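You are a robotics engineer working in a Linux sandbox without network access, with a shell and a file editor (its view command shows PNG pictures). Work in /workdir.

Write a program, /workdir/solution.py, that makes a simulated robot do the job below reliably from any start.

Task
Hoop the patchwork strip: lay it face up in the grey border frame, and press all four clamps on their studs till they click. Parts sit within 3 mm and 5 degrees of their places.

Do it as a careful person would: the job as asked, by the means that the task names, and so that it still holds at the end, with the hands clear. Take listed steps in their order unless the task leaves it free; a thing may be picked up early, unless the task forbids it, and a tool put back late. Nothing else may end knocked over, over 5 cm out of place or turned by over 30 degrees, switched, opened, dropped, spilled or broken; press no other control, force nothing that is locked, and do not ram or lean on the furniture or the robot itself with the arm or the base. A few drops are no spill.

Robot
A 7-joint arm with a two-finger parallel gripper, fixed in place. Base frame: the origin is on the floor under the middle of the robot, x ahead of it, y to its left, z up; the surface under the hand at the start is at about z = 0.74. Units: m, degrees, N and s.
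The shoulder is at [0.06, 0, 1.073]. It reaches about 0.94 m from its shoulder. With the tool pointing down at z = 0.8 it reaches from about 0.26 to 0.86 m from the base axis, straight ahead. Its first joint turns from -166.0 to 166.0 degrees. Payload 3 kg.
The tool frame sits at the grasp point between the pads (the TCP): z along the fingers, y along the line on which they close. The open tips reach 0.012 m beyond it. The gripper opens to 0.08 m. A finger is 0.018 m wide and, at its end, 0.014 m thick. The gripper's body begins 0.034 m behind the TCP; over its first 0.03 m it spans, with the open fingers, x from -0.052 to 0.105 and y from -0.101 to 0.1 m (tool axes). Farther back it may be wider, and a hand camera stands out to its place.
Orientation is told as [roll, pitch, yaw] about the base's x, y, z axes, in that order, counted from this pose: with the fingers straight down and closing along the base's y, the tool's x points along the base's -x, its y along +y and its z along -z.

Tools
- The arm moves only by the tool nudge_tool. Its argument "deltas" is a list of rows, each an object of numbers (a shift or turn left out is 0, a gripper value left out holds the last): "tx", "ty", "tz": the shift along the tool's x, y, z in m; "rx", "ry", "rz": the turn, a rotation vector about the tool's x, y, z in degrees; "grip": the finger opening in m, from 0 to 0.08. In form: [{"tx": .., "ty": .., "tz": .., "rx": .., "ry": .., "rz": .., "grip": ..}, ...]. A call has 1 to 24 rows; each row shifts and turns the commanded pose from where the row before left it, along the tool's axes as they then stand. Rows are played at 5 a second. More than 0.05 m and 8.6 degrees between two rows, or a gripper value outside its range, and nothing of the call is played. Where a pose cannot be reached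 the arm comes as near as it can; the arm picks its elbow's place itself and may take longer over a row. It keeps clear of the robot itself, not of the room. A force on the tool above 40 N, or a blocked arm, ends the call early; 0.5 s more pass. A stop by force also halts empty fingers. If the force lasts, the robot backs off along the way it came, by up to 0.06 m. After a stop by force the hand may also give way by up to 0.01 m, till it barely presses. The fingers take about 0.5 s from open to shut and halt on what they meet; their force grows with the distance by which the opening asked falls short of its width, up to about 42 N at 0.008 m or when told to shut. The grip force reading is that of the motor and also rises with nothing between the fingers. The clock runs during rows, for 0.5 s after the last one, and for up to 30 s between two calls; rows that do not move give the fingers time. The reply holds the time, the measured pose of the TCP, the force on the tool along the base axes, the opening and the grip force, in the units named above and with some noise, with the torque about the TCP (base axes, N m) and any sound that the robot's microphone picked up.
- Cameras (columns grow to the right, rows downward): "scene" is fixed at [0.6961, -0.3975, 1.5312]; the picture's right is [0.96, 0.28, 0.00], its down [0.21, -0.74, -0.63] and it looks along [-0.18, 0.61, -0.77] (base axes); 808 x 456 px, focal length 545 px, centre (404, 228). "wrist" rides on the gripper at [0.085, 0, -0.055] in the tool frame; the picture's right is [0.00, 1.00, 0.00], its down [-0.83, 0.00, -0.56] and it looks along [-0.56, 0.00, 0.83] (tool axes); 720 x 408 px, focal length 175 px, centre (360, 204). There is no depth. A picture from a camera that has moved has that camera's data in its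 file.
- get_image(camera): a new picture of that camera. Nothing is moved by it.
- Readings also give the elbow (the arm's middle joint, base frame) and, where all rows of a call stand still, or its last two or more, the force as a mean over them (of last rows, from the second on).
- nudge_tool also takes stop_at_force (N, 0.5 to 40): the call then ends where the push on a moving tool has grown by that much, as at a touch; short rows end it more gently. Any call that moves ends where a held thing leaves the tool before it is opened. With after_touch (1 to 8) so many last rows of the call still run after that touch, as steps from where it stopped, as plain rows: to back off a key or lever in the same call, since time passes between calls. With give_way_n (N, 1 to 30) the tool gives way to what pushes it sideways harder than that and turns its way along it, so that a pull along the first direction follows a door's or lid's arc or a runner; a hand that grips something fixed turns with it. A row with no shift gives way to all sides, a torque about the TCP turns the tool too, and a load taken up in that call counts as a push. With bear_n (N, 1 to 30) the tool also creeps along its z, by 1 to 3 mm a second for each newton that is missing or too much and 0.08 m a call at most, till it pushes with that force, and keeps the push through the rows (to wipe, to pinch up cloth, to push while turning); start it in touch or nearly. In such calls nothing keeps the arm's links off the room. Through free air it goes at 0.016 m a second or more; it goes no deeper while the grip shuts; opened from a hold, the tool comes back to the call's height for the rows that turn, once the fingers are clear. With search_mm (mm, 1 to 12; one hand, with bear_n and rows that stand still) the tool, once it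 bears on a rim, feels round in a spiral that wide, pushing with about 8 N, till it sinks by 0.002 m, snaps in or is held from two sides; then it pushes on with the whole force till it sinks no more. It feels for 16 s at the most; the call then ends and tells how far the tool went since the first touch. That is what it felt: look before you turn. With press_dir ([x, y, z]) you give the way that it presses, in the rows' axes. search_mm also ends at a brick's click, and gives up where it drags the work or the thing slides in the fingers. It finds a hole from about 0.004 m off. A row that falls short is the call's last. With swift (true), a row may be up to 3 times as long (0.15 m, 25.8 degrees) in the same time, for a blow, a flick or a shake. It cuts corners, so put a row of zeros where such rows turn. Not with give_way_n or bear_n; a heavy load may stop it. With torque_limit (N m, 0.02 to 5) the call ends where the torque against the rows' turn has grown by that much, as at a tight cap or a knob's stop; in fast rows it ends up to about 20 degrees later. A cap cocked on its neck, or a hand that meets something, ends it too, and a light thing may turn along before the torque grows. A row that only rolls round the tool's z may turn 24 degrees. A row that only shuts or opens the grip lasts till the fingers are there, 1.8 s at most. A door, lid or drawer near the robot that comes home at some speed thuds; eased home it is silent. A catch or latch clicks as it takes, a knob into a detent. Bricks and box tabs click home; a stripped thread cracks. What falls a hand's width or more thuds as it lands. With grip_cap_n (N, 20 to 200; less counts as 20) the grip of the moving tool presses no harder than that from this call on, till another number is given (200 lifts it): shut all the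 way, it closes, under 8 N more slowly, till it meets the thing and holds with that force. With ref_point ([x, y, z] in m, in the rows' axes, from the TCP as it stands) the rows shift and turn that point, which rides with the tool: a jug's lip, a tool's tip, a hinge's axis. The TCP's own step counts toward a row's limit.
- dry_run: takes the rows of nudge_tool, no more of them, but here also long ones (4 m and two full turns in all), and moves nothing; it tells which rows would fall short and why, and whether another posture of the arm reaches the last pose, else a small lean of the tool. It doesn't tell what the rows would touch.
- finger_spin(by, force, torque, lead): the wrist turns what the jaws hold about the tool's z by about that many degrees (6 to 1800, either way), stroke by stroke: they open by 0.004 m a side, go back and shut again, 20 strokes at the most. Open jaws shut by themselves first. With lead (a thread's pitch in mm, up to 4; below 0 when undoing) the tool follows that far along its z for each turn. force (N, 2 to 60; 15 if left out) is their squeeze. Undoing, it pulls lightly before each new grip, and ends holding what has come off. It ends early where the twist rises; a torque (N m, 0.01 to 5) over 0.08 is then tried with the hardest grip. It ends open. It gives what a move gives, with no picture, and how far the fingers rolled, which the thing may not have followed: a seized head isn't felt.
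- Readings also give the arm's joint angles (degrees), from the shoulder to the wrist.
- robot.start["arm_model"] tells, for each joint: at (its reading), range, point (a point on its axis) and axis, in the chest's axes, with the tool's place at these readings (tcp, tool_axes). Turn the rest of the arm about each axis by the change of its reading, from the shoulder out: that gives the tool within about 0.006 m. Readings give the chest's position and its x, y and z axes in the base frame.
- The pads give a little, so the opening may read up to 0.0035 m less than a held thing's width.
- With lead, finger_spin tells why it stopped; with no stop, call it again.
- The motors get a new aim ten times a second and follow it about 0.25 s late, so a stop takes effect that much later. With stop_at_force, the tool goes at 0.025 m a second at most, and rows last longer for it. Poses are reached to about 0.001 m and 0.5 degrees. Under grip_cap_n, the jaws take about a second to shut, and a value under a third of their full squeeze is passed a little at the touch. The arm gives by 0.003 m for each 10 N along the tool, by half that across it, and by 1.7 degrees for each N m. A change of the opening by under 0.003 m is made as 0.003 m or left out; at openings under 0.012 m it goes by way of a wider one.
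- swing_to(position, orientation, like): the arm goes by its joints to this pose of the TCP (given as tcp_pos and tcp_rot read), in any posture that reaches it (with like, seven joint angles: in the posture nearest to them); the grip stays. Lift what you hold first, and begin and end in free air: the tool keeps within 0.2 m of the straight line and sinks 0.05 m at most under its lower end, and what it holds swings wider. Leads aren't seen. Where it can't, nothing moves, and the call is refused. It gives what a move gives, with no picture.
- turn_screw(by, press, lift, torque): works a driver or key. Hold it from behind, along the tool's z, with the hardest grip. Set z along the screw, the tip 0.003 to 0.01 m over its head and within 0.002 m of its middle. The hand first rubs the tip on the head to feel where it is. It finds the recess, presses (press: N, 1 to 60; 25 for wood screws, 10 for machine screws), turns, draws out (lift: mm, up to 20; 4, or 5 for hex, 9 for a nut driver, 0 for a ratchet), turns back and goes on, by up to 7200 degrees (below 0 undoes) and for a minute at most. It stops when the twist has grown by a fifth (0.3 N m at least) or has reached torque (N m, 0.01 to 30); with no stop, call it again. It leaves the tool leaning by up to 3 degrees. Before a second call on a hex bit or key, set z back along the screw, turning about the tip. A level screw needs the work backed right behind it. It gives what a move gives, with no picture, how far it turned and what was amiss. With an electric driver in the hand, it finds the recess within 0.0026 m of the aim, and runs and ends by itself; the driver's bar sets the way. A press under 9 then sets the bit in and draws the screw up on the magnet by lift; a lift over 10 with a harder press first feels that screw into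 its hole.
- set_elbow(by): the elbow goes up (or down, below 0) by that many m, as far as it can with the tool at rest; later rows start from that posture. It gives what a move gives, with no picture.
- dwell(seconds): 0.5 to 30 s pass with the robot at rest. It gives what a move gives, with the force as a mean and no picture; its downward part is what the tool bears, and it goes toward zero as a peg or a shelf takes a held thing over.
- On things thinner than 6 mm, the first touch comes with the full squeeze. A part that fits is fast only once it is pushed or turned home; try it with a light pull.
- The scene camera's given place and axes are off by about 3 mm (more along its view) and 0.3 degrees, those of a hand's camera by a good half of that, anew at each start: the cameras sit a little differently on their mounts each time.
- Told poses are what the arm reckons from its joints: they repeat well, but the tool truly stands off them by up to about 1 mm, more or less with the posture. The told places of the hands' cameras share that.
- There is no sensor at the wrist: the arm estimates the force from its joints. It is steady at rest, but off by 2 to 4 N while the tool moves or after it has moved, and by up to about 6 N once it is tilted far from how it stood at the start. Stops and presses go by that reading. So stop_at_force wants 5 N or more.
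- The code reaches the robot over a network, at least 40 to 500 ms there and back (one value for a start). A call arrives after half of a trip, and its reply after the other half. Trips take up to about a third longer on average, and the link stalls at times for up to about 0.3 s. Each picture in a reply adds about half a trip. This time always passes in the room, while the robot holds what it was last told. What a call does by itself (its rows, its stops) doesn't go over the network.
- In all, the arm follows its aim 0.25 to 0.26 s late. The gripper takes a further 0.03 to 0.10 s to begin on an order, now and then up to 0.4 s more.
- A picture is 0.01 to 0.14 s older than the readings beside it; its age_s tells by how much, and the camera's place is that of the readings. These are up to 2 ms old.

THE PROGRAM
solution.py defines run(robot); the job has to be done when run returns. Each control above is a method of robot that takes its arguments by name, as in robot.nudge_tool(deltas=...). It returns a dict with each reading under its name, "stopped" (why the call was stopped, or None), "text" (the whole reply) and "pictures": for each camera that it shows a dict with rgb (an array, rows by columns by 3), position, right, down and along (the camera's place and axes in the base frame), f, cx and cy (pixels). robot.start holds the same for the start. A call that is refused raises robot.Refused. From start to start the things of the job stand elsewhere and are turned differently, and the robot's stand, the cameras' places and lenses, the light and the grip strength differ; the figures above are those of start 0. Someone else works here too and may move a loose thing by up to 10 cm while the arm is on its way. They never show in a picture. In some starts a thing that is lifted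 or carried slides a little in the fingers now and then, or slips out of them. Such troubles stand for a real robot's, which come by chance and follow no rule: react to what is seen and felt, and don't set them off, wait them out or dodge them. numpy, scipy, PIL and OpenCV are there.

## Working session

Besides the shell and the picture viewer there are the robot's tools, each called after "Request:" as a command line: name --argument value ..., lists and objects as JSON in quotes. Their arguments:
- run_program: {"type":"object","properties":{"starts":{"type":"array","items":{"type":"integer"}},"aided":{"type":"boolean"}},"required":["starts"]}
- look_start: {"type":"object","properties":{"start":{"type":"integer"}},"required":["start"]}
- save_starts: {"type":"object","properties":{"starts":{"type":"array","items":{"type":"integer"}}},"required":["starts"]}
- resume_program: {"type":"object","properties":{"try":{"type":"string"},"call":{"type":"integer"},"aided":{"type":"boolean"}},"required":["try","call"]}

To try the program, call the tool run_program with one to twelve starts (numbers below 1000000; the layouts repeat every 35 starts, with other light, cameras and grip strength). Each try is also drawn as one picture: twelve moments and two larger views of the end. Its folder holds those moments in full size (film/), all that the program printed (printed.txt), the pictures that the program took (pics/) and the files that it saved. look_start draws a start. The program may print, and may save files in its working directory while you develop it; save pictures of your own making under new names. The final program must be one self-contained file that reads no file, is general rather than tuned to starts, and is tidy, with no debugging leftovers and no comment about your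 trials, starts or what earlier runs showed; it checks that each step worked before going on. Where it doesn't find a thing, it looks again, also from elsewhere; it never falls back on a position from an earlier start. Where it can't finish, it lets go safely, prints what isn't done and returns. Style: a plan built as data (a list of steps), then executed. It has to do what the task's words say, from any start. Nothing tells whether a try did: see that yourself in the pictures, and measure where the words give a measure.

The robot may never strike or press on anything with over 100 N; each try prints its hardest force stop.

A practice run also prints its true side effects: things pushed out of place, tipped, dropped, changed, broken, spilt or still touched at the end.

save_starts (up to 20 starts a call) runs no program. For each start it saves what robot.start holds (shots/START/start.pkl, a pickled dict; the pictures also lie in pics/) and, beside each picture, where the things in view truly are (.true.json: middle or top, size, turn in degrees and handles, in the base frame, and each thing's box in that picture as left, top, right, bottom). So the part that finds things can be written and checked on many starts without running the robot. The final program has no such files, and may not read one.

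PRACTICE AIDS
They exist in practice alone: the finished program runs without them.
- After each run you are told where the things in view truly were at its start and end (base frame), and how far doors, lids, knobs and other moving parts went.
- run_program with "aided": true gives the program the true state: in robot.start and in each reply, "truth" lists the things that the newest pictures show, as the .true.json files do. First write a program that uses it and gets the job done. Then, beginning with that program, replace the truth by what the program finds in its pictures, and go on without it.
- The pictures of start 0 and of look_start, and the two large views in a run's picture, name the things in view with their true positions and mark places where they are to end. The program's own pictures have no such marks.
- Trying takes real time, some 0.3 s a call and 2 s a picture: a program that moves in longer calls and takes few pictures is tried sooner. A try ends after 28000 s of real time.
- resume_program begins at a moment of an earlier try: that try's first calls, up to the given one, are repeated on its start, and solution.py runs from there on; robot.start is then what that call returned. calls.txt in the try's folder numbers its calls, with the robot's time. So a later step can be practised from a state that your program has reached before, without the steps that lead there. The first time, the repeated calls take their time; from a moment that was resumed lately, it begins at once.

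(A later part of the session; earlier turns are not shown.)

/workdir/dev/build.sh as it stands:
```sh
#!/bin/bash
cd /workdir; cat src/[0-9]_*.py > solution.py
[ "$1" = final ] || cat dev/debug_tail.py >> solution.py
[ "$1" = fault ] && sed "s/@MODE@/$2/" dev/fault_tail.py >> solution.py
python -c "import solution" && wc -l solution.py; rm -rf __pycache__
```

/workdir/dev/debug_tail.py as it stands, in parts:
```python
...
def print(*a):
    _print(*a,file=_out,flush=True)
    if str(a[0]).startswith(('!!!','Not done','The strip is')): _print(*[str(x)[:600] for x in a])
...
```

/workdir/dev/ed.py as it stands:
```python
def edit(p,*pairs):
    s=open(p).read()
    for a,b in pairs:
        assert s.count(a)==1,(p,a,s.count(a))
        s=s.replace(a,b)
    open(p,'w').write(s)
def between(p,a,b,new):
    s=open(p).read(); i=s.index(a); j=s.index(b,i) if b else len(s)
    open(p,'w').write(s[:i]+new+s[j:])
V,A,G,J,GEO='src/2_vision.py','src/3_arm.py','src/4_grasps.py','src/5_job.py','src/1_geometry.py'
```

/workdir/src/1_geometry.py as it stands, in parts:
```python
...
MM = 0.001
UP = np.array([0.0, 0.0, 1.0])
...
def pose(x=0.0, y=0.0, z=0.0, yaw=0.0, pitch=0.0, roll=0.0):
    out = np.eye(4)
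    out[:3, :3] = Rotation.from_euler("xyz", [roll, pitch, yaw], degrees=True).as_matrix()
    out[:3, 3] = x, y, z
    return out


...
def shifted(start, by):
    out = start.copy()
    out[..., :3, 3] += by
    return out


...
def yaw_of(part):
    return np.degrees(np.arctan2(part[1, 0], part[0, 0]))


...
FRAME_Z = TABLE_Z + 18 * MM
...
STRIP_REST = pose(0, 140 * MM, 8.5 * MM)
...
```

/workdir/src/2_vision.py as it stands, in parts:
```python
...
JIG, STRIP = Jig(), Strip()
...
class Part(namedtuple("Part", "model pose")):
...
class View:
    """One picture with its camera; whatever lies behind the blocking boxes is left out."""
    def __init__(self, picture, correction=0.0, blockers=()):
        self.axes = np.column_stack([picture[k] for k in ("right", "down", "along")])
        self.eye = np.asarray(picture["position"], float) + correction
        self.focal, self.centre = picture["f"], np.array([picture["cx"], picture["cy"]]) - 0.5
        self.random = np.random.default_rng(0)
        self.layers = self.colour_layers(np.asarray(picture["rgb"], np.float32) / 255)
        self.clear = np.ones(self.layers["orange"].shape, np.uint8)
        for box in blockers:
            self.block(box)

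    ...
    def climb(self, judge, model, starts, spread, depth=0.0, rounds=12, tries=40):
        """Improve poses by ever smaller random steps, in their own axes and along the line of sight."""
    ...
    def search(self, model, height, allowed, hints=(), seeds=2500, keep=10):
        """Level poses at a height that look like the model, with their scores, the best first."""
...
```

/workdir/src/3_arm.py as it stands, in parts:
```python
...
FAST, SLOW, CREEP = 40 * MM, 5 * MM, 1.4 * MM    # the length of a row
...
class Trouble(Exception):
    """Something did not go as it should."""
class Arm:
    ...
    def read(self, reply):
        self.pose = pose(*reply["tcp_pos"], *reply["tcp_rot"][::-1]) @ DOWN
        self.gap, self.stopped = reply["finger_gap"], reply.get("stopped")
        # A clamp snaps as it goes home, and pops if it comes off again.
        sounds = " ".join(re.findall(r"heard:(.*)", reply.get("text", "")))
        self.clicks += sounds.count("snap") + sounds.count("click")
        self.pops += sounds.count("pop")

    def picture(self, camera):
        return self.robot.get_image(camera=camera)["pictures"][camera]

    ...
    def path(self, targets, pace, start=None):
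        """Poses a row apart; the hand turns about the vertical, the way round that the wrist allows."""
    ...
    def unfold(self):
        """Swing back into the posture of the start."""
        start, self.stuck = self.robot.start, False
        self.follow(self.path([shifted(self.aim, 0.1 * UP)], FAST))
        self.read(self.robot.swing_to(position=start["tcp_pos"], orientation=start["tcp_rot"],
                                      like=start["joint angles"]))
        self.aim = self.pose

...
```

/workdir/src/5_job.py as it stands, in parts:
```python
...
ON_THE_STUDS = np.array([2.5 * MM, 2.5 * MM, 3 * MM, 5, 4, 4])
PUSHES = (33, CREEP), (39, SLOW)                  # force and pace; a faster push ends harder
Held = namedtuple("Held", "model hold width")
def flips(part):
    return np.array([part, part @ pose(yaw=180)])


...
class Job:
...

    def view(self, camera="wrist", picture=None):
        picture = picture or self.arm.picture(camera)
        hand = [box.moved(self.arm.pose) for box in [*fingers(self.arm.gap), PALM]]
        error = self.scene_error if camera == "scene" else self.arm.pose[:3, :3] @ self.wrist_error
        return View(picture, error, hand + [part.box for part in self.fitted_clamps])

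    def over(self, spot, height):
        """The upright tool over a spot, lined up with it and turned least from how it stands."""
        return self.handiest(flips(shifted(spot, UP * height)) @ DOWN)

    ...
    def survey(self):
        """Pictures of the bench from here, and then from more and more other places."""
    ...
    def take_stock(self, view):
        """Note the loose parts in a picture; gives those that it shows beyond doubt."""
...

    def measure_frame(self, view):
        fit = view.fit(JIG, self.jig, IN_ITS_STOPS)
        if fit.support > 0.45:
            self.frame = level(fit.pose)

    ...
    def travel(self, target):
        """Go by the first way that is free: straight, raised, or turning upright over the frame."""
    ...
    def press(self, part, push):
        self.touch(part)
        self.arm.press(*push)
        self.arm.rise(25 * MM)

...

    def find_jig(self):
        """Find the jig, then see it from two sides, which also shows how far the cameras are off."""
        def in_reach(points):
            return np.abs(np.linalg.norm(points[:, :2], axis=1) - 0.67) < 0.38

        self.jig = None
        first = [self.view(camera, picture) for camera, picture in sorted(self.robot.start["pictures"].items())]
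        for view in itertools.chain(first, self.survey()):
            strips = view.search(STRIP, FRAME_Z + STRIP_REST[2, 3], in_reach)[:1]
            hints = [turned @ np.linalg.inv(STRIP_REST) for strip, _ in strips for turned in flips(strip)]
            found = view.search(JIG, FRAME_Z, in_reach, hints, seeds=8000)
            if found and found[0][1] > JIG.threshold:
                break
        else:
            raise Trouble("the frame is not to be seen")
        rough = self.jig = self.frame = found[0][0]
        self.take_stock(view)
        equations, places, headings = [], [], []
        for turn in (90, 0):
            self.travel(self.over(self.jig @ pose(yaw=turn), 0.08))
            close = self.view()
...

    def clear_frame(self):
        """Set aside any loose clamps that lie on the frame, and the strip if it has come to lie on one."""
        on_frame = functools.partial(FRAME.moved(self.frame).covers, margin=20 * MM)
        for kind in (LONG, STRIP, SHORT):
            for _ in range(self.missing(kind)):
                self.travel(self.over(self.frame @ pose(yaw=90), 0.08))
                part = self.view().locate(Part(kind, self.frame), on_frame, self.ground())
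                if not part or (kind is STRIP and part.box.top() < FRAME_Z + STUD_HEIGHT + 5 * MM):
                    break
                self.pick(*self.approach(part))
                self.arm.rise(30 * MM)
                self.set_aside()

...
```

View /workdir/dev/a.png

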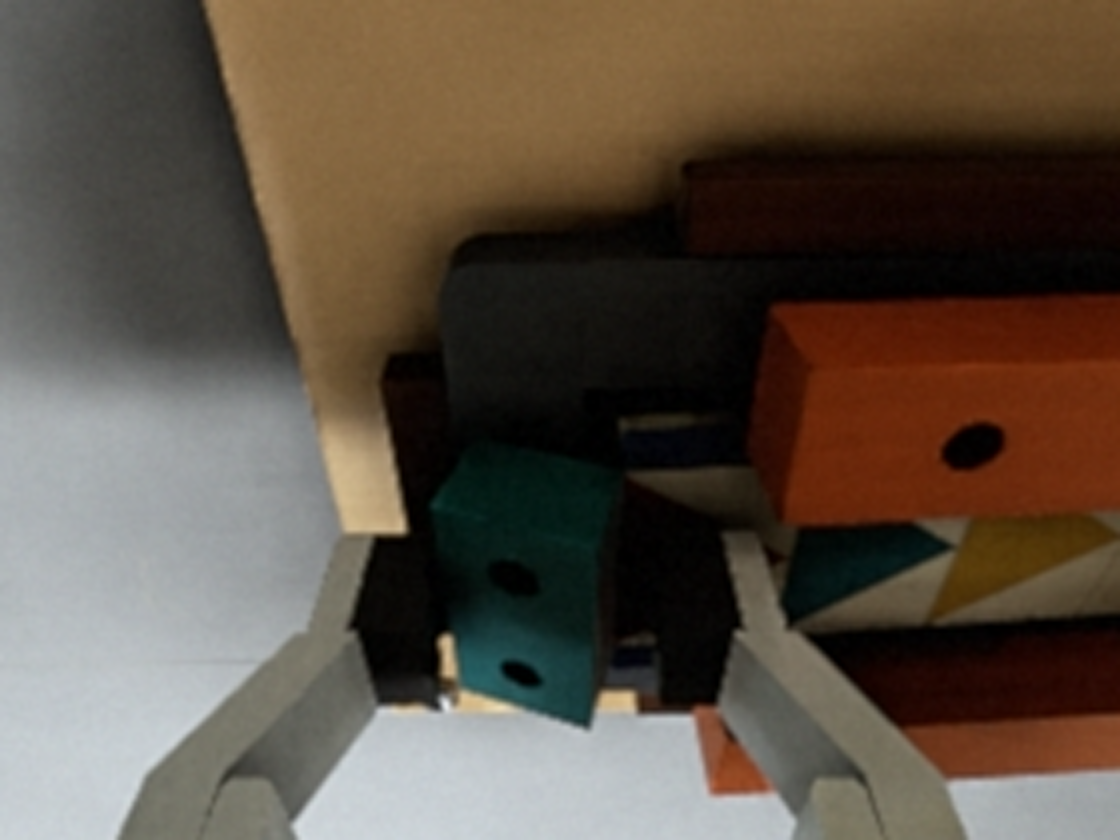

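```bash
cd /workdir; cat > solution.py <<'E'
import numpy as np, cv2, re
def show(robot,tag,r):
    p=robot.get_image(camera='wrist')
    print(tag,r['time_s'],r['tcp_pos'],r['ft_force'],r['finger_gap'],r['finger_force'],re.findall('heard:.*',r['text']))
    print('    ',[(t['name'][:6],t['centre'],t['tilt'],t['foot_top_z']) for t in p['truth'] if 'strip' in t['name'] or ('short' in t['name'] and t['centre'][2]>.76)])
def run(robot):
    show(robot,'start',robot.start)
    show(robot,'dwell',robot.dwell(seconds=2))
    show(robot,'open',robot.nudge_tool(deltas=[{'grip':0.03},{}],grip_cap_n=200))
E
```

```text
(no output)
```

Request:
resume_program --try "041_start114" --call 111 --aided true

```text
start 114: the program ran to its end; ended at 217 s after 5 calls; force stops 2, the hardest at 40 N; side effects: hoop strip is still touched; picture: runs/043_start114/film.png
truly, at the start (base frame, m): patchwork strip middle [0.753, 0.187, 0.766], turned -90.0 degrees; long frame clamp middle [0.877, 0.109, 0.747], turned -59.0 degrees; long frame clamp middle [0.647, -0.028, 0.747], turned 81.0 degrees; short frame clamp middle [0.503, 0.285, 0.747], turned -127.0 degrees; short frame clamp middle [0.596, 0.427, 0.747], turned 130.0 degrees; thumb nut middle [0.58, -0.143, 0.762], turned -90.0 degrees; number ring middle [0.632, -0.143, 0.76], turned -90.0 degrees; tension spring middle [0.684, -0.143, 0.766], turned -90.0 degrees; parts board middle [0.658, -0.143, 0.752], turned 0.0 degrees; tensioner block middle [0.648, -0.283, 0.788], turned -90.0 degrees; spring cup middle [0.736, -0.143, 0.76], turned -90.0 degrees; border frame middle [0.613, 0.187, 0.758], turned -90.0 degrees; rusty disc middle [0.758, -0.293, 0.742], turned -90.0 degrees
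truly, at the end (base frame, m): patchwork strip middle [0.614, 0.184, 0.76], turned -90.0 degrees; long frame clamp middle [0.58, 0.188, 0.769], turned -90.0 degrees; long frame clamp middle [0.648, 0.187, 0.769], turned 90.0 degrees; short frame clamp middle [0.614, 0.276, 0.769], turned -90.0 degrees; short frame clamp middle [0.596, 0.427, 0.747], turned 130.0 degrees; border frame middle [0.614, 0.188, 0.758], turned -90.0 degrees; number ring middle [0.632, -0.143, 0.76], turned -90.0 degrees; thumb nut middle [0.58, -0.143, 0.762], turned -90.0 degrees; parts board middle [0.658, -0.143, 0.752], turned 0.0 degrees; tension spring middle [0.684, -0.143, 0.766], turned -90.0 degrees; spring cup middle [0.736, -0.143, 0.76], turned -90.0 degrees
start 211.5 [0.6136, 0.2743, 0.7724] [1.6, 0.2, 1.0] 0.021 46.1 ['heard: snap']
     [('patchw', [0.614, 0.184, 0.756], 1, [0.753, 0.759]), ('short ', [0.614, 0.274, 0.765], 0, [0.758, 0.772])]
dwell 214.4 [0.6137, 0.2743, 0.7724] [0.5, -1.5, 2.6] 0.021 45.9 []
     [('patchw', [0.614, 0.184, 0.757], 0, [0.755, 0.758]), ('short ', [0.614, 0.274, 0.765], 0, [0.758, 0.772])]
open 216.4 [0.6142, 0.2739, 0.7771] [0.3, -3.8, 10.0] 0.0301 1.1 ['heard: pop, pop, pop']
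     [('patchw', [0.614, 0.184, 0.76], 3, [0.754, 0.766]), ('short ', [0.614, 0.276, 0.769], 17, [0.759, 0.779])]
```

```bash
cd /workdir; cat > solution.py <<'E'
import numpy as np, cv2, re
def show(robot,tag,r):
    p=robot.get_image(camera='wrist')
    print(tag,r['time_s'],r['tcp_pos'],r['ft_force'],r['finger_gap'],r['finger_force'],re.findall('heard:.*',r['text']))
    print('    ',[(t['name'][:6],t['centre'],t['tilt'],t['foot_top_z']) for t in p['truth'] if 'strip' in t['name'] or 'border' in t['name'] or ('short' in t['name'] and t['centre'][2]>.76)])
def run(robot):
    show(robot,'start',robot.start)
E
```

```text
(no output)
```

Request:
resume_program --try "041_start114" --call 110 --aided true

```text
start 114: the program ran to its end; ended at 209 s after 1 calls; force stops 1, the hardest at 40 N; side effects: hoop short is still touched; picture: runs/044_start114/film.png
truly, at the start (base frame, m): patchwork strip middle [0.753, 0.187, 0.766], turned -90.0 degrees; long frame clamp middle [0.877, 0.109, 0.747], turned -59.0 degrees; long frame clamp middle [0.647, -0.028, 0.747], turned 81.0 degrees; short frame clamp middle [0.503, 0.285, 0.747], turned -127.0 degrees; short frame clamp middle [0.596, 0.427, 0.747], turned 130.0 degrees; thumb nut middle [0.58, -0.143, 0.762], turned -90.0 degrees; number ring middle [0.632, -0.143, 0.76], turned -90.0 degrees; tension spring middle [0.684, -0.143, 0.766], turned -90.0 degrees; parts board middle [0.658, -0.143, 0.752], turned 0.0 degrees; tensioner block middle [0.648, -0.283, 0.788], turned -90.0 degrees; spring cup middle [0.736, -0.143, 0.76], turned -90.0 degrees; border frame middle [0.613, 0.187, 0.758], turned -90.0 degrees; rusty disc middle [0.758, -0.293, 0.742], turned -90.0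 degrees
truly, at the end (base frame, m): patchwork strip middle [0.613, 0.188, 0.756], turned -90.0 degrees; long frame clamp middle [0.579, 0.188, 0.765], turned -90.0 degrees; long frame clamp middle [0.647, 0.188, 0.765], turned 90.0 degrees; short frame clamp middle [0.614, 0.275, 0.767], turned -90.0 degrees; short frame clamp middle [0.596, 0.427, 0.747], turned 130.0 degrees; border frame middle [0.613, 0.188, 0.758], turned -90.0 degrees; number ring middle [0.632, -0.143, 0.76], turned -90.0 degrees; thumb nut middle [0.58, -0.143, 0.762], turned -90.0 degrees; parts board middle [0.658, -0.143, 0.752], turned 0.0 degrees; tension spring middle [0.684, -0.143, 0.766], turned -90.0 degrees; spring cup middle [0.736, -0.143, 0.76], turned -90.0 degrees
start 208.6 [0.6134, 0.2746, 0.7736] [1.9, -1.4, 0.5] 0.021 46.4 []
     [('patchw', [0.613, 0.188, 0.756], 0, [0.755, 0.758]), ('short ', [0.614, 0.275, 0.767], 1, [0.759, 0.774]), ('border', [0.613, 0.188, 0.758], 0, [0.749, 0.766])]
```

```bash
cd /workdir; dev/build.sh; python - <<'E'
import glob,re,collections
C=collections.Counter(); lim=collections.Counter(); per=[]
for d in sorted(glob.glob('runs/03[07]*')+glob.glob('runs/04[01]*')):
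    try: L=open(d+'/log.txt').read().split('\n')
    except: continue
    kind=None; s=''
    for l in L:
        if l.startswith('====='): kind='long' if 'long' in l else 'short' if 'short' in l else None
        m=re.search(r' n\d+ \[([\d, ]+)\]',l)
        if m and 'snap' in l: C[kind,m.group(1)]+=1; s+=f' {kind}:{m.group(1)}'
        if m and m.group(1) in('33','39'): lim[kind,m.group(1),'limit' in l]+=1
    per.append((d[5:],s))
print(C); print(lim)
for p in per[-24:]: print(p)
E
```

```text
1566 solution.py
Counter({('short', '33'): 80, ('long', '33'): 58, ('long', '16'): 24, ('long', '12, 4'): 3, ('short', '16'): 2, ('short', '39'): 1})
Counter({('short', '33', False): 82, ('long', '33', False): 60, ('long', '33', True): 3, ('long', '39', True): 2, ('short', '33', True): 1, ('short', '39', True): 1})
('037_start97', ' long:33 long:33 short:33 short:33')
('037_start98', ' long:33 long:33 short:33 short:33')
('040_start100', ' long:33 long:33 short:33 short:33')
('040_start101', ' long:12, 4 long:33 short:33 short:33')
('040_start102', ' long:33 long:33 short:33 short:33')
('040_start103', ' long:33 long:16 short:33 short:33')
('040_start104', ' long:33 long:33 short:33 short:33')
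('040_start105', ' long:33 long:33 short:33 short:33')
('040_start106', ' long:12, 4 long:16 short:33 short:16')
('040_start107', ' long:33 long:33 short:33 short:33')
('040_start108', ' long:16 long:33 short:33 short:33')
('040_start109', ' long:16 long:33 short:33 short:33')
('041_start110', ' long:33 long:16 short:33 short:33')
('041_start111', ' long:33 long:16 short:33 short:33')
('041_start112', ' long:16 long:16 short:33 short:33')
('041_start113', ' long:16 long:33 short:33 short:33')
('041_start114', ' long:16 long:33 short:33 long:16 long:16 short:33 short:33')
('041_start115', ' long:33 long:33 short:33 short:33')
('041_start116', ' long:33 long:33 short:33 short:39')
('041_start117', ' long:33 long:33 short:33 short:33')
('041_start118', ' long:16 long:16 short:33 short:33')
('041_start119', ' long:33 long:33 short:33 short:33')
('041_start120', ' long:33 long:33 short:33 short:33')
('041_start121', ' long:33 long:16 short:33 short:33')
```

```bash
cd /workdir; cat src/[0-9]_*.py > solution.py; cat >> solution.py <<'E'

def run(robot):
    class R:
        start=dict(robot.start,arm_model={'point':[[0.06,0,0]]})
        nudge_tool=staticmethod(robot.nudge_tool); get_image=staticmethod(robot.get_image)
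    arm=Arm(R)
    for f,p in [(20,CREEP),(24,CREEP),(28,CREEP)]+[(33,CREEP)]*12+[(39,SLOW)]*8:
        arm.clicks=0; arm.press(f,p)
        t=robot.get_image(camera='wrist')['truth']
        s=[(t['centre'],t['tilt']) for t in t if 'strip' in t['name']]
        print(f,arm.clicks,arm.pops,'limit' in arm.stopped,round(arm.pose[2,3],4),s)
        if s[0][0][1]<0.186: break
E
```

```text
(no output)
```

Request:
resume_program --try "041_start114" --call 110 --aided true

```text
start 114: the program ran to its end; ended at 269 s after 46 calls; force stops 19, the hardest at 49 N; side effects: hoop short is still touched; picture: runs/045_start114/film.png
truly, at the start (base frame, m): patchwork strip middle [0.753, 0.187, 0.766], turned -90.0 degrees; long frame clamp middle [0.877, 0.109, 0.747], turned -59.0 degrees; long frame clamp middle [0.647, -0.028, 0.747], turned 81.0 degrees; short frame clamp middle [0.503, 0.285, 0.747], turned -127.0 degrees; short frame clamp middle [0.596, 0.427, 0.747], turned 130.0 degrees; thumb nut middle [0.58, -0.143, 0.762], turned -90.0 degrees; number ring middle [0.632, -0.143, 0.76], turned -90.0 degrees; tension spring middle [0.684, -0.143, 0.766], turned -90.0 degrees; parts board middle [0.658, -0.143, 0.752], turned 0.0 degrees; tensioner block middle [0.648, -0.283, 0.788], turned -90.0 degrees; spring cup middle [0.736, -0.143, 0.76], turned -90.0 degrees; border frame middle [0.613, 0.187, 0.758], turned -90.0 degrees; rusty disc middle [0.758, -0.293, 0.742], turned -90.0 degrees
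truly, at the end (base frame, m): patchwork strip middle [0.614, 0.187, 0.756], turned -90.0 degrees; long frame clamp middle [0.58, 0.188, 0.765], turned -90.0 degrees; long frame clamp middle [0.648, 0.188, 0.765], turned 90.0 degrees; short frame clamp middle [0.614, 0.274, 0.765], turned -90.0 degrees; short frame clamp middle [0.596, 0.427, 0.747], turned 130.0 degrees; border frame middle [0.614, 0.188, 0.758], turned -90.0 degrees; number ring middle [0.632, -0.143, 0.76], turned -90.0 degrees; thumb nut middle [0.58, -0.143, 0.762], turned -90.0 degrees; parts board middle [0.658, -0.143, 0.752], turned 0.0 degrees; tension spring middle [0.684, -0.143, 0.766], turned -90.0 degrees; spring cup middle [0.736, -0.143, 0.76], turned -90.0 degrees
20 0 0 False 0.7736 [([0.613, 0.188, 0.756], 0)]
24 1 0 False 0.7723 [([0.613, 0.188, 0.757], 0)]
28 0 0 False 0.7723 [([0.613, 0.188, 0.756], 0)]
33 0 0 False 0.7723 [([0.613, 0.188, 0.756], 0)]
33 0 0 True 0.7723 [([0.613, 0.188, 0.756], 0)]
33 0 0 True 0.7723 [([0.613, 0.188, 0.756], 0)]
33 0 0 True 0.7723 [([0.613, 0.188, 0.756], 0)]
33 0 0 True 0.7723 [([0.613, 0.188, 0.756], 0)]
33 0 0 True 0.7723 [([0.613, 0.188, 0.756], 0)]
33 0 0 True 0.7723 [([0.613, 0.188, 0.756], 0)]
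33 0 0 True 0.7723 [([0.613, 0.188, 0.756], 0)]
33 0 0 True 0.7723 [([0.613, 0.188, 0.756], 0)]
33 0 0 True 0.7723 [([0.613, 0.188, 0.756], 0)]
33 0 0 True 0.7723 [([0.614, 0.187, 0.756], 0)]
33 0 0 True 0.7723 [([0.614, 0.187, 0.756], 0)]
39 0 0 True 0.7723 [([0.614, 0.187, 0.756], 0)]
39 0 0 True 0.7723 [([0.614, 0.187, 0.756], 0)]
39 0 0 True 0.7723 [([0.614, 0.187, 0.756], 0)]
39 0 0 True 0.7723 [([0.614, 0.187, 0.756], 0)]
39 0 0 True 0.7723 [([0.614, 0.187, 0.756], 0)]
39 0 0 True 0.7723 [([0.614, 0.187, 0.756], 0)]
39 0 0 True 0.7723 [([0.614, 0.187, 0.756], 0)]
39 0 0 True 0.7723 [([0.614, 0.187, 0.756], 0)]
```

```bash
cd /workdir; python - <<'E'
s=open('solution.py').read()
s=s.replace("[(20,CREEP),(24,CREEP),(28,CREEP)]+[(33,CREEP)]*12+[(39,SLOW)]*8","[(33,CREEP)]")
open('solution.py','w').write(s)
E
```

```text
(no output)
```

Request:
resume_program --try "041_start114" --call 110 --aided true

```text
start 114: the program ran to its end; ended at 212 s after 2 calls; force stops 1, the hardest at 40 N; side effects: hoop short is still touched; picture: runs/046_start114/film.png
truly, at the start (base frame, m): patchwork strip middle [0.753, 0.187, 0.766], turned -90.0 degrees; long frame clamp middle [0.877, 0.109, 0.747], turned -59.0 degrees; long frame clamp middle [0.647, -0.028, 0.747], turned 81.0 degrees; short frame clamp middle [0.503, 0.285, 0.747], turned -127.0 degrees; short frame clamp middle [0.596, 0.427, 0.747], turned 130.0 degrees; thumb nut middle [0.58, -0.143, 0.762], turned -90.0 degrees; number ring middle [0.632, -0.143, 0.76], turned -90.0 degrees; tension spring middle [0.684, -0.143, 0.766], turned -90.0 degrees; parts board middle [0.658, -0.143, 0.752], turned 0.0 degrees; tensioner block middle [0.648, -0.283, 0.788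], turned -90.0 degrees; spring cup middle [0.736, -0.143, 0.76], turned -90.0 degrees; border frame middle [0.613, 0.187, 0.758], turned -90.0 degrees; rusty disc middle [0.758, -0.293, 0.742], turned -90.0 degrees
truly, at the end (base frame, m): patchwork strip middle [0.614, 0.184, 0.756], turned -90.0 degrees; long frame clamp middle [0.58, 0.188, 0.765], turned -90.0 degrees; long frame clamp middle [0.648, 0.188, 0.765], turned 90.0 degrees; short frame clamp middle [0.614, 0.274, 0.765], turned -90.0 degrees; short frame clamp middle [0.596, 0.427, 0.747], turned 130.0 degrees; border frame middle [0.614, 0.188, 0.758], turned -90.0 degrees; number ring middle [0.632, -0.143, 0.76], turned -90.0 degrees; thumb nut middle [0.58, -0.143, 0.762], turned -90.0 degrees; parts board middle [0.658, -0.143, 0.752], turned 0.0 degrees; tension spring middle [0.684, -0.143, 0.766], turned -90.0 degrees; spring cup middle [0.736, -0.143, 0.76], turned -90.0 degrees
33 1 0 True 0.7721 [([0.614, 0.184, 0.756], 1)]
```

```bash
cd /workdir; sed -i 's/for f,p in \[(33,CREEP)\]/for f,p in [(28,CREEP)]/' solution.py; tail -7 solution.py
```

```text
    arm=Arm(R)
    for f,p in [(28,CREEP)]:
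        arm.clicks=0; arm.press(f,p)
        t=robot.get_image(camera='wrist')['truth']
        s=[(t['centre'],t['tilt']) for t in t if 'strip' in t['name']]
        print(f,arm.clicks,arm.pops,'limit' in arm.stopped,round(arm.pose[2,3],4),s)
        if s[0][0][1]<0.186: break
```

Request:
resume_program --try "041_start114" --call 110 --aided true

```text
start 114: the program ran to its end; ended at 212 s after 2 calls; force stops 0; side effects: hoop short is still touched; picture: runs/047_start114/film.png
truly, at the start (base frame, m): patchwork strip middle [0.753, 0.187, 0.766], turned -90.0 degrees; long frame clamp middle [0.877, 0.109, 0.747], turned -59.0 degrees; long frame clamp middle [0.647, -0.028, 0.747], turned 81.0 degrees; short frame clamp middle [0.503, 0.285, 0.747], turned -127.0 degrees; short frame clamp middle [0.596, 0.427, 0.747], turned 130.0 degrees; thumb nut middle [0.58, -0.143, 0.762], turned -90.0 degrees; number ring middle [0.632, -0.143, 0.76], turned -90.0 degrees; tension spring middle [0.684, -0.143, 0.766], turned -90.0 degrees; parts board middle [0.658, -0.143, 0.752], turned 0.0 degrees; tensioner block middle [0.648, -0.283, 0.788], turned -90.0 degrees; spring cup middle [0.736, -0.143, 0.76], turned -90.0 degrees; border frame middle [0.613, 0.187, 0.758], turned -90.0 degrees; rusty disc middle [0.758, -0.293, 0.742], turned -90.0 degrees
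truly, at the end (base frame, m): patchwork strip middle [0.613, 0.188, 0.756], turned -90.0 degrees; long frame clamp middle [0.58, 0.188, 0.765], turned -90.0 degrees; long frame clamp middle [0.648, 0.188, 0.765], turned 90.0 degrees; short frame clamp middle [0.614, 0.274, 0.765], turned -90.0 degrees; short frame clamp middle [0.596, 0.427, 0.747], turned 130.0 degrees; border frame middle [0.614, 0.188, 0.758], turned -90.0 degrees; number ring middle [0.632, -0.143, 0.76], turned -90.0 degrees; thumb nut middle [0.58, -0.143, 0.762], turned -90.0 degrees; parts board middle [0.658, -0.143, 0.752], turned 0.0 degrees; tension spring middle [0.684, -0.143, 0.766], turned -90.0 degrees; spring cup middle [0.736, -0.143, 0.76], turned -90.0 degrees
28 1 0 False 0.7722 [([0.613, 0.188, 0.756], 0)]
```

```bash
cd /workdir; sed -i 's/for f,p in \[(28,CREEP)\]/for f,p in [(33,CREEP\/2)]/' solution.py
```

```text
(no output)
```

Request:
resume_program --try "041_start114" --call 110 --aided true

```text
start 114: the program ran to its end; ended at 214 s after 2 calls; force stops 0; side effects: hoop short is still touched; picture: runs/048_start114/film.png
truly, at the start (base frame, m): patchwork strip middle [0.753, 0.187, 0.766], turned -90.0 degrees; long frame clamp middle [0.877, 0.109, 0.747], turned -59.0 degrees; long frame clamp middle [0.647, -0.028, 0.747], turned 81.0 degrees; short frame clamp middle [0.503, 0.285, 0.747], turned -127.0 degrees; short frame clamp middle [0.596, 0.427, 0.747], turned 130.0 degrees; thumb nut middle [0.58, -0.143, 0.762], turned -90.0 degrees; number ring middle [0.632, -0.143, 0.76], turned -90.0 degrees; tension spring middle [0.684, -0.143, 0.766], turned -90.0 degrees; parts board middle [0.658, -0.143, 0.752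], turned 0.0 degrees; tensioner block middle [0.648, -0.283, 0.788], turned -90.0 degrees; spring cup middle [0.736, -0.143, 0.76], turned -90.0 degrees; border frame middle [0.613, 0.187, 0.758], turned -90.0 degrees; rusty disc middle [0.758, -0.293, 0.742], turned -90.0 degrees
truly, at the end (base frame, m): patchwork strip middle [0.613, 0.188, 0.756], turned -90.0 degrees; long frame clamp middle [0.58, 0.188, 0.765], turned -90.0 degrees; long frame clamp middle [0.648, 0.188, 0.765], turned 90.0 degrees; short frame clamp middle [0.614, 0.274, 0.765], turned -90.0 degrees; short frame clamp middle [0.596, 0.427, 0.747], turned 130.0 degrees; border frame middle [0.614, 0.188, 0.758], turned -90.0 degrees; number ring middle [0.632, -0.143, 0.76], turned -90.0 degrees; thumb nut middle [0.58, -0.143, 0.762], turned -90.0 degrees; parts board middle [0.658, -0.143, 0.752], turned 0.0 degrees; tension spring middle [0.684, -0.143, 0.766], turned -90.0 degrees; spring cup middle [0.736, -0.143, 0.76], turned -90.0 degrees
33 1 0 False 0.7721 [([0.613, 0.188, 0.756], 0)]
```

```bash
cd /workdir; sed -i 's/for f,p in \[(33,CREEP\/2)\]/for f,p in [(20,CREEP),(33,CREEP)]/' solution.py
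```

```text
(no output)
```

Request:
resume_program --try "041_start114" --call 110 --aided true

```text
start 114: the program ran to its end; ended at 215 s after 4 calls; force stops 0; side effects: hoop short is still touched; picture: runs/049_start114/film.png
truly, at the start (base frame, m): patchwork strip middle [0.753, 0.187, 0.766], turned -90.0 degrees; long frame clamp middle [0.877, 0.109, 0.747], turned -59.0 degrees; long frame clamp middle [0.647, -0.028, 0.747], turned 81.0 degrees; short frame clamp middle [0.503, 0.285, 0.747], turned -127.0 degrees; short frame clamp middle [0.596, 0.427, 0.747], turned 130.0 degrees; thumb nut middle [0.58, -0.143, 0.762], turned -90.0 degrees; number ring middle [0.632, -0.143, 0.76], turned -90.0 degrees; tension spring middle [0.684, -0.143, 0.766], turned -90.0 degrees; parts board middle [0.658, -0.143, 0.752], turned 0.0 degrees; tensioner block middle [0.648, -0.283, 0.788], turned -90.0 degrees; spring cup middle [0.736, -0.143, 0.76], turned -90.0 degrees; border frame middle [0.613, 0.187, 0.758], turned -90.0 degrees; rusty disc middle [0.758, -0.293, 0.742], turned -90.0 degrees
truly, at the end (base frame, m): patchwork strip middle [0.613, 0.188, 0.756], turned -90.0 degrees; long frame clamp middle [0.58, 0.188, 0.765], turned -90.0 degrees; long frame clamp middle [0.648, 0.188, 0.765], turned 90.0 degrees; short frame clamp middle [0.614, 0.274, 0.765], turned -90.0 degrees; short frame clamp middle [0.596, 0.427, 0.747], turned 130.0 degrees; border frame middle [0.614, 0.188, 0.758], turned -90.0 degrees; number ring middle [0.632, -0.143, 0.76], turned -90.0 degrees; thumb nut middle [0.58, -0.143, 0.762], turned -90.0 degrees; parts board middle [0.658, -0.143, 0.752], turned 0.0 degrees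; tension spring middle [0.684, -0.143, 0.766], turned -90.0 degrees; spring cup middle [0.736, -0.143, 0.76], turned -90.0 degrees
20 0 0 False 0.7736 [([0.613, 0.188, 0.756], 0)]
33 1 0 False 0.7723 [([0.613, 0.188, 0.756], 0)]
```

```bash
cd /workdir; grep -h "errors" runs/04[01]*/log.txt | head -22; grep -c "survey" runs/04[01]*/log.txt | grep -v ":0"; grep -h "search frame" runs/0[34]*/log.txt | awk '{print $1, substr($4,1,4)}' | sort | uniq -c | sort -k2,2 -k3,3 | head -30
```

```text
   errors [-2.1 -0.6  1.7] [ 1.8 -5.4  0. ]
   errors [ 0.2  0.4 -1.2] [-2.2  2.1  0. ]
   errors [-2.4  1.2  1.6] [-4.4  1.   0. ]
   errors [-0.4  3.  -1.7] [-7.6 -2.1  0. ]
   errors [ 0.1  1.2 -3.8] [  1.  -10.2   0. ]
   errors [-0.7 -0.7  2.2] [-4.4  4.7  0. ]
   errors [ 1.7  0.2 -1.4] [-2.4  1.1  0. ]
   errors [-2.8  0.3  2.9] [2.6 1.2 0. ]
   errors [-0.8 -0.9  1.5] [-4.3 -2.8  0. ]
   errors [0.3 0.1 2.2] [-6.5  0.8  0. ]
   errors [-0.2 -0.6  2.3] [ 2.1 -1.1  0. ]
   errors [ 2.  -0.1  0.1] [ 1.  -6.2 -0. ]
   errors [ 0.8 -3.  -1.9] [-3.4  5.2  0. ]
   errors [ 1.5  1.  -0.9] [-1.1 -4.1  0. ]
   errors [ 2.3  1.7 -0.7] [ 1.6 -9.5  0. ]
   errors [-0.9 -0.3 -0. ] [ 1.6 -2.3  0. ]
   errors [-0.5 -0.4  1.2] [2.7 4.3 0. ]
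   errors [-1.1  0.2 -0.9] [3.9 0.3 0. ]
   errors [ 0.4 -0.3  2.3] [ 2.7  3.8 -0. ]
   errors [-0.2  1.9  3. ] [ 2.4 -4.3  0. ]
   errors [-0.2 -0.  -0.7] [-0.3 -1.5  0. ]
   errors [-1.2  1.5  1.9] [-2.7 -3.2  0. ]
      1 pic0 0.73
      1 pic0 0.78
      1 pic0 0.80
      3 pic0 0.81
      1 pic0 0.82
      3 pic0 0.83
      7 pic0 0.84
      4 pic0 0.85
      5 pic0 0.86
      4 pic0 0.87
      4 pic0 0.88
      5 pic0 0.89
      8 pic0 0.90
      2 pic0 0.91
      2 pic0 0.92
```

```bash
cd /workdir; cp -r src old/src_041; python - <<'E'
import sys; sys.path.insert(0,'dev')
from ed import *
edit(A,('''        return self.robot.get_image(camera=camera)["pictures"][camera]''','''        return dict(self.robot.get_image(camera=camera)["pictures"][camera], camera=camera)'''),
 ('"""Swing back into the posture of the start."""','"""Swing back into the posture that the arm began in."""'))
edit(V,('''        self.axes = np.column_stack([picture[k] for k in ("right", "down", "along")])
''','''        self.camera = picture.get("camera")
        self.axes = np.column_stack([picture[k] for k in ("right", "down", "along")])
'''))
edit(J,('''    def view(self, camera="wrist", picture=None):
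        picture = picture or self.arm.picture(camera)
''','''    def view(self, camera="wrist"):
'''),
('return View(picture, error, hand +','return View(self.arm.picture(camera), error, hand +'),
('PUSHES = (33, CREEP), (39, SLOW)                  # force and pace; a faster push ends harder',
 'PUSHES = (26, CREEP), (33, CREEP), (39, SLOW)     # force and pace; a faster push ends harder'),
('''    def measure_frame(self, view):''','''    def spot_jig(self):
        """Find the jig roughly; gives the view that shows it."""
        def in_reach(points):
            return np.abs(np.linalg.norm(points[:, :2], axis=1) - 0.67) < 0.38

        self.jig = None
        for view in self.survey():
            strips = view.search(STRIP, FRAME_Z + STRIP_REST[2, 3], in_reach)[:1]
            hints = [turned @ np.linalg.inv(STRIP_REST) for strip, _ in strips for turned in flips(strip)]
            for at, score in view.search(JIG, FRAME_Z, in_reach, hints, seeds=8000):
                if score > JIG.threshold:
                    self.jig = self.frame = at
                    return view
        raise Trouble("the frame is not to be seen")

    def measure_jig(self):
        """See the jig from two sides, which also shows how far the hand camera is off."""
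        equations, places, headings = [], [], []
        for turn in (90, 0):
            self.travel(self.over(self.jig @ pose(yaw=turn), 0.08))
            view = self.view()
            start = view.climb(view.likeness, JIG, [self.jig] * 4, (0.01, 0.01, 0, 0, 0, 2))[0][0]
            fit = view.fit(JIG, start, (3 * MM, 3 * MM, 3 * MM, 0.3, 0.3, 1.5))
            if fit.support < 0.5:
                raise Trouble("the frame is not where it seemed to be")
            self.jig = pose(*fit.pose[:2, 3], FRAME_Z, yaw_of(fit.pose))
            equations.append(np.c_[np.eye(3, 2), -self.arm.pose[:3, :3]])
            places.append(fit.pose[:3, 3] - FRAME_Z * UP)
            headings.append(np.exp(1j * np.radians(yaw_of(fit.pose))))
        solution = np.linalg.lstsq(np.vstack(equations), np.concatenate(places), rcond=None)[0]
        self.jig = self.frame = pose(*solution[:2], FRAME_Z, np.angle(sum(headings), deg=True))
        self.wrist_error = solution[2:]

    def measure_frame(self, view):'''))
between(J,'    def find_jig(self):','    def clear_frame(self):','''    def find_jig(self):
        """Find the jig and the parts around it, and put right what the first sight of them was off by."""
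        self.loose = []
        view = self.spot_jig()
        rough = self.jig
        self.take_stock(view)
        self.measure_jig()
        correction = self.jig[:3, 3] - rough[:3, 3]
        self.loose = [Part(model, shifted(at, correction)) for model, at in self.loose]
        if view.camera == "scene":
            self.scene_error = correction

''')
E
grep -n "def view" -A6 src/5_job.py; dev/build.sh
```

```text
82:    def view(self, camera="wrist"):
83-        hand = [box.moved(self.arm.pose) for box in [*fingers(self.arm.gap), PALM]]
84-        error = self.scene_error if camera == "scene" else self.arm.pose[:3, :3] @ self.wrist_error
85-        return View(self.arm.picture(camera), error, hand + [part.box for part in self.fitted_clamps])
86-
87-    def over(self, spot, height):
88-        """The upright tool over a spot, lined up with it and turned least from how it stands."""
--
94:    def views_from(self, tools):
95-        for tool in tools:
96-            if self.arm.reaches(tool) and (self.jig is None or self.room([tool], self.obstacles()) > 5 * MM):
97-                self.travel(tool)
98-                yield self.view()
99-
100-    def survey(self):
1574 solution.py
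```

```bash
cd /workdir; cat >> solution.py <<'E'
_pic=Arm.picture
def _blind(self,camera):
    p=_pic(self,camera)
    if camera=='scene': p['rgb']=np.full_like(p['rgb'],128)
    return p
Arm.picture=_blind
E
```

```text
(no output)
```

Request:
run_program --starts '[116,117,106]'

```text
start 116: the program ran to its end; ended at 215 s after 116 calls; force stops 0; side effects: none; picture: runs/050_start116/film.png
truly, at the start (base frame, m): patchwork strip middle [0.382, -0.683, 0.766], turned -135.0 degrees; long frame clamp middle [0.538, -0.577, 0.747], turned 162.0 degrees; long frame clamp middle [0.164, -0.801, 0.747], turned -81.0 degrees; short frame clamp middle [0.207, -0.41, 0.747], turned 170.0 degrees; short frame clamp middle [0.095, -0.716, 0.747], turned -58.0 degrees; border frame middle [0.283, -0.584, 0.758], turned -135.0 degrees
truly, at the end (base frame, m): patchwork strip middle [0.283, -0.584, 0.756], turned -135.0 degrees; long frame clamp middle [0.307, -0.608, 0.765], turned -135.0 degrees; long frame clamp middle [0.259, -0.56, 0.765], turned -135.0 degrees; short frame clamp middle [0.343, -0.523, 0.765], turned -135.0 degrees; short frame clamp middle [0.222, -0.646, 0.765], turned 45.0 degrees; border frame middle [0.283, -0.584, 0.758], turned -135.0 degrees; number ring middle [0.063, -0.831, 0.76], turned -135.0 degrees; thumb nut middle [0.026, -0.794, 0.762], turned -135.0 degrees; tension spring middle [0.1, -0.868, 0.766], turned -135.0 degrees; parts board middle [0.081, -0.849, 0.752], turned -45.0 degrees; spring cup middle [0.136, -0.904, 0.76], turned -135.0 degrees; tensioner block middle [-0.025, -0.941, 0.788], turned -135.0 degrees
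!!! clicks 4 pops 0 searches 1 smooth 0 aside 0 drag 0 tip-press 0 turned 0
The strip is hooped.

start 117: the program ran to its end; ended at 275 s after 130 calls; force stops 0; side effects: none; picture: runs/050_start117/film.png
truly, at the start (base frame, m): patchwork strip middle [0.753, 0.387, 0.766], turned -90.0 degrees; long frame clamp middle [0.67, 0.633, 0.747], turned 23.0 degrees; long frame clamp middle [0.505, 0.196, 0.747], turned -108.0 degrees; short frame clamp middle [0.521, 0.535, 0.747], turned -132.0 degrees; short frame clamp middle [0.625, 0.181, 0.747], turned 110.0 degrees; border frame middle [0.613, 0.387, 0.758], turned -90.0 degrees
truly, at the end (base frame, m): patchwork strip middle [0.613, 0.387, 0.756], turned -89.0 degrees; long frame clamp middle [0.579, 0.387, 0.765], turned 91.0 degrees; long frame clamp middle [0.647, 0.387, 0.765], turned -89.0 degrees; short frame clamp middle [0.612, 0.474, 0.765], turned -89.0 degrees; short frame clamp middle [0.614, 0.301, 0.765], turned 92.0 degrees; border frame middle [0.613, 0.387, 0.758], turned -89.0 degrees; number ring middle [0.632, 0.057, 0.76], turned -90.0 degrees; thumb nut middle [0.58, 0.057, 0.762], turned -90.0 degrees; tension spring middle [0.684, 0.057, 0.766], turned -90.0 degrees; parts board middle [0.658, 0.057, 0.752], turned 0.0 degrees; spring cup middle [0.736, 0.057, 0.76], turned -90.0 degrees; tensioner block middle [0.648, -0.083, 0.788], turned -90.0 degrees
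!!! clicks 4 pops 0 searches 2 smooth 0 aside 1 drag 0 tip-press 0 turned 0
The strip is hooped.

start 106: the program ran to its end; ended at 227 s after 130 calls; force stops 0; side effects: none; picture: runs/050_start106/film.png
truly, at the start (base frame, m): patchwork strip middle [0.753, 0.287, 0.766], turned -90.0 degrees; long frame clamp middle [0.828, 0.287, 0.747], turned 82.0 degrees; long frame clamp middle [0.68, 0.088, 0.747], turned -107.0 degrees; short frame clamp middle [0.388, 0.324, 0.747], turned 147.0 degrees; short frame clamp middle [0.767, 0.071, 0.747], turned 42.0 degrees
truly, at the end (base frame, m): patchwork strip middle [0.612, 0.287, 0.756], turned -90.0 degrees; long frame clamp middle [0.579, 0.287, 0.765], turned 90.0 degrees; long frame clamp middle [0.647, 0.287, 0.765], turned -90.0 degrees; short frame clamp middle [0.613, 0.374, 0.765], turned 90.0 degrees; short frame clamp middle [0.613, 0.201, 0.765], turned 89.0 degrees; border frame middle [0.613, 0.287, 0.758], turned -90.0 degrees; number ring middle [0.632, -0.043, 0.76], turned -90.0 degrees; thumb nut middle [0.58, -0.043, 0.762], turned -90.0 degrees; tension spring middle [0.684, -0.043, 0.766], turned -90.0 degrees; parts board middle [0.658, -0.043, 0.752], turned 0.0 degrees; spring cup middle [0.736, -0.043, 0.76], turned -90.0 degrees; tensioner block middle [0.648, -0.183, 0.788], turned -90.0 degrees
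!!! clicks 4 pops 0 searches 0 smooth 0 aside 1 drag 0 tip-press 0 turned 0
The strip is hooped.
```

```bash
cd /workdir; dev/build.sh
```

```text
1574 solution.py
```

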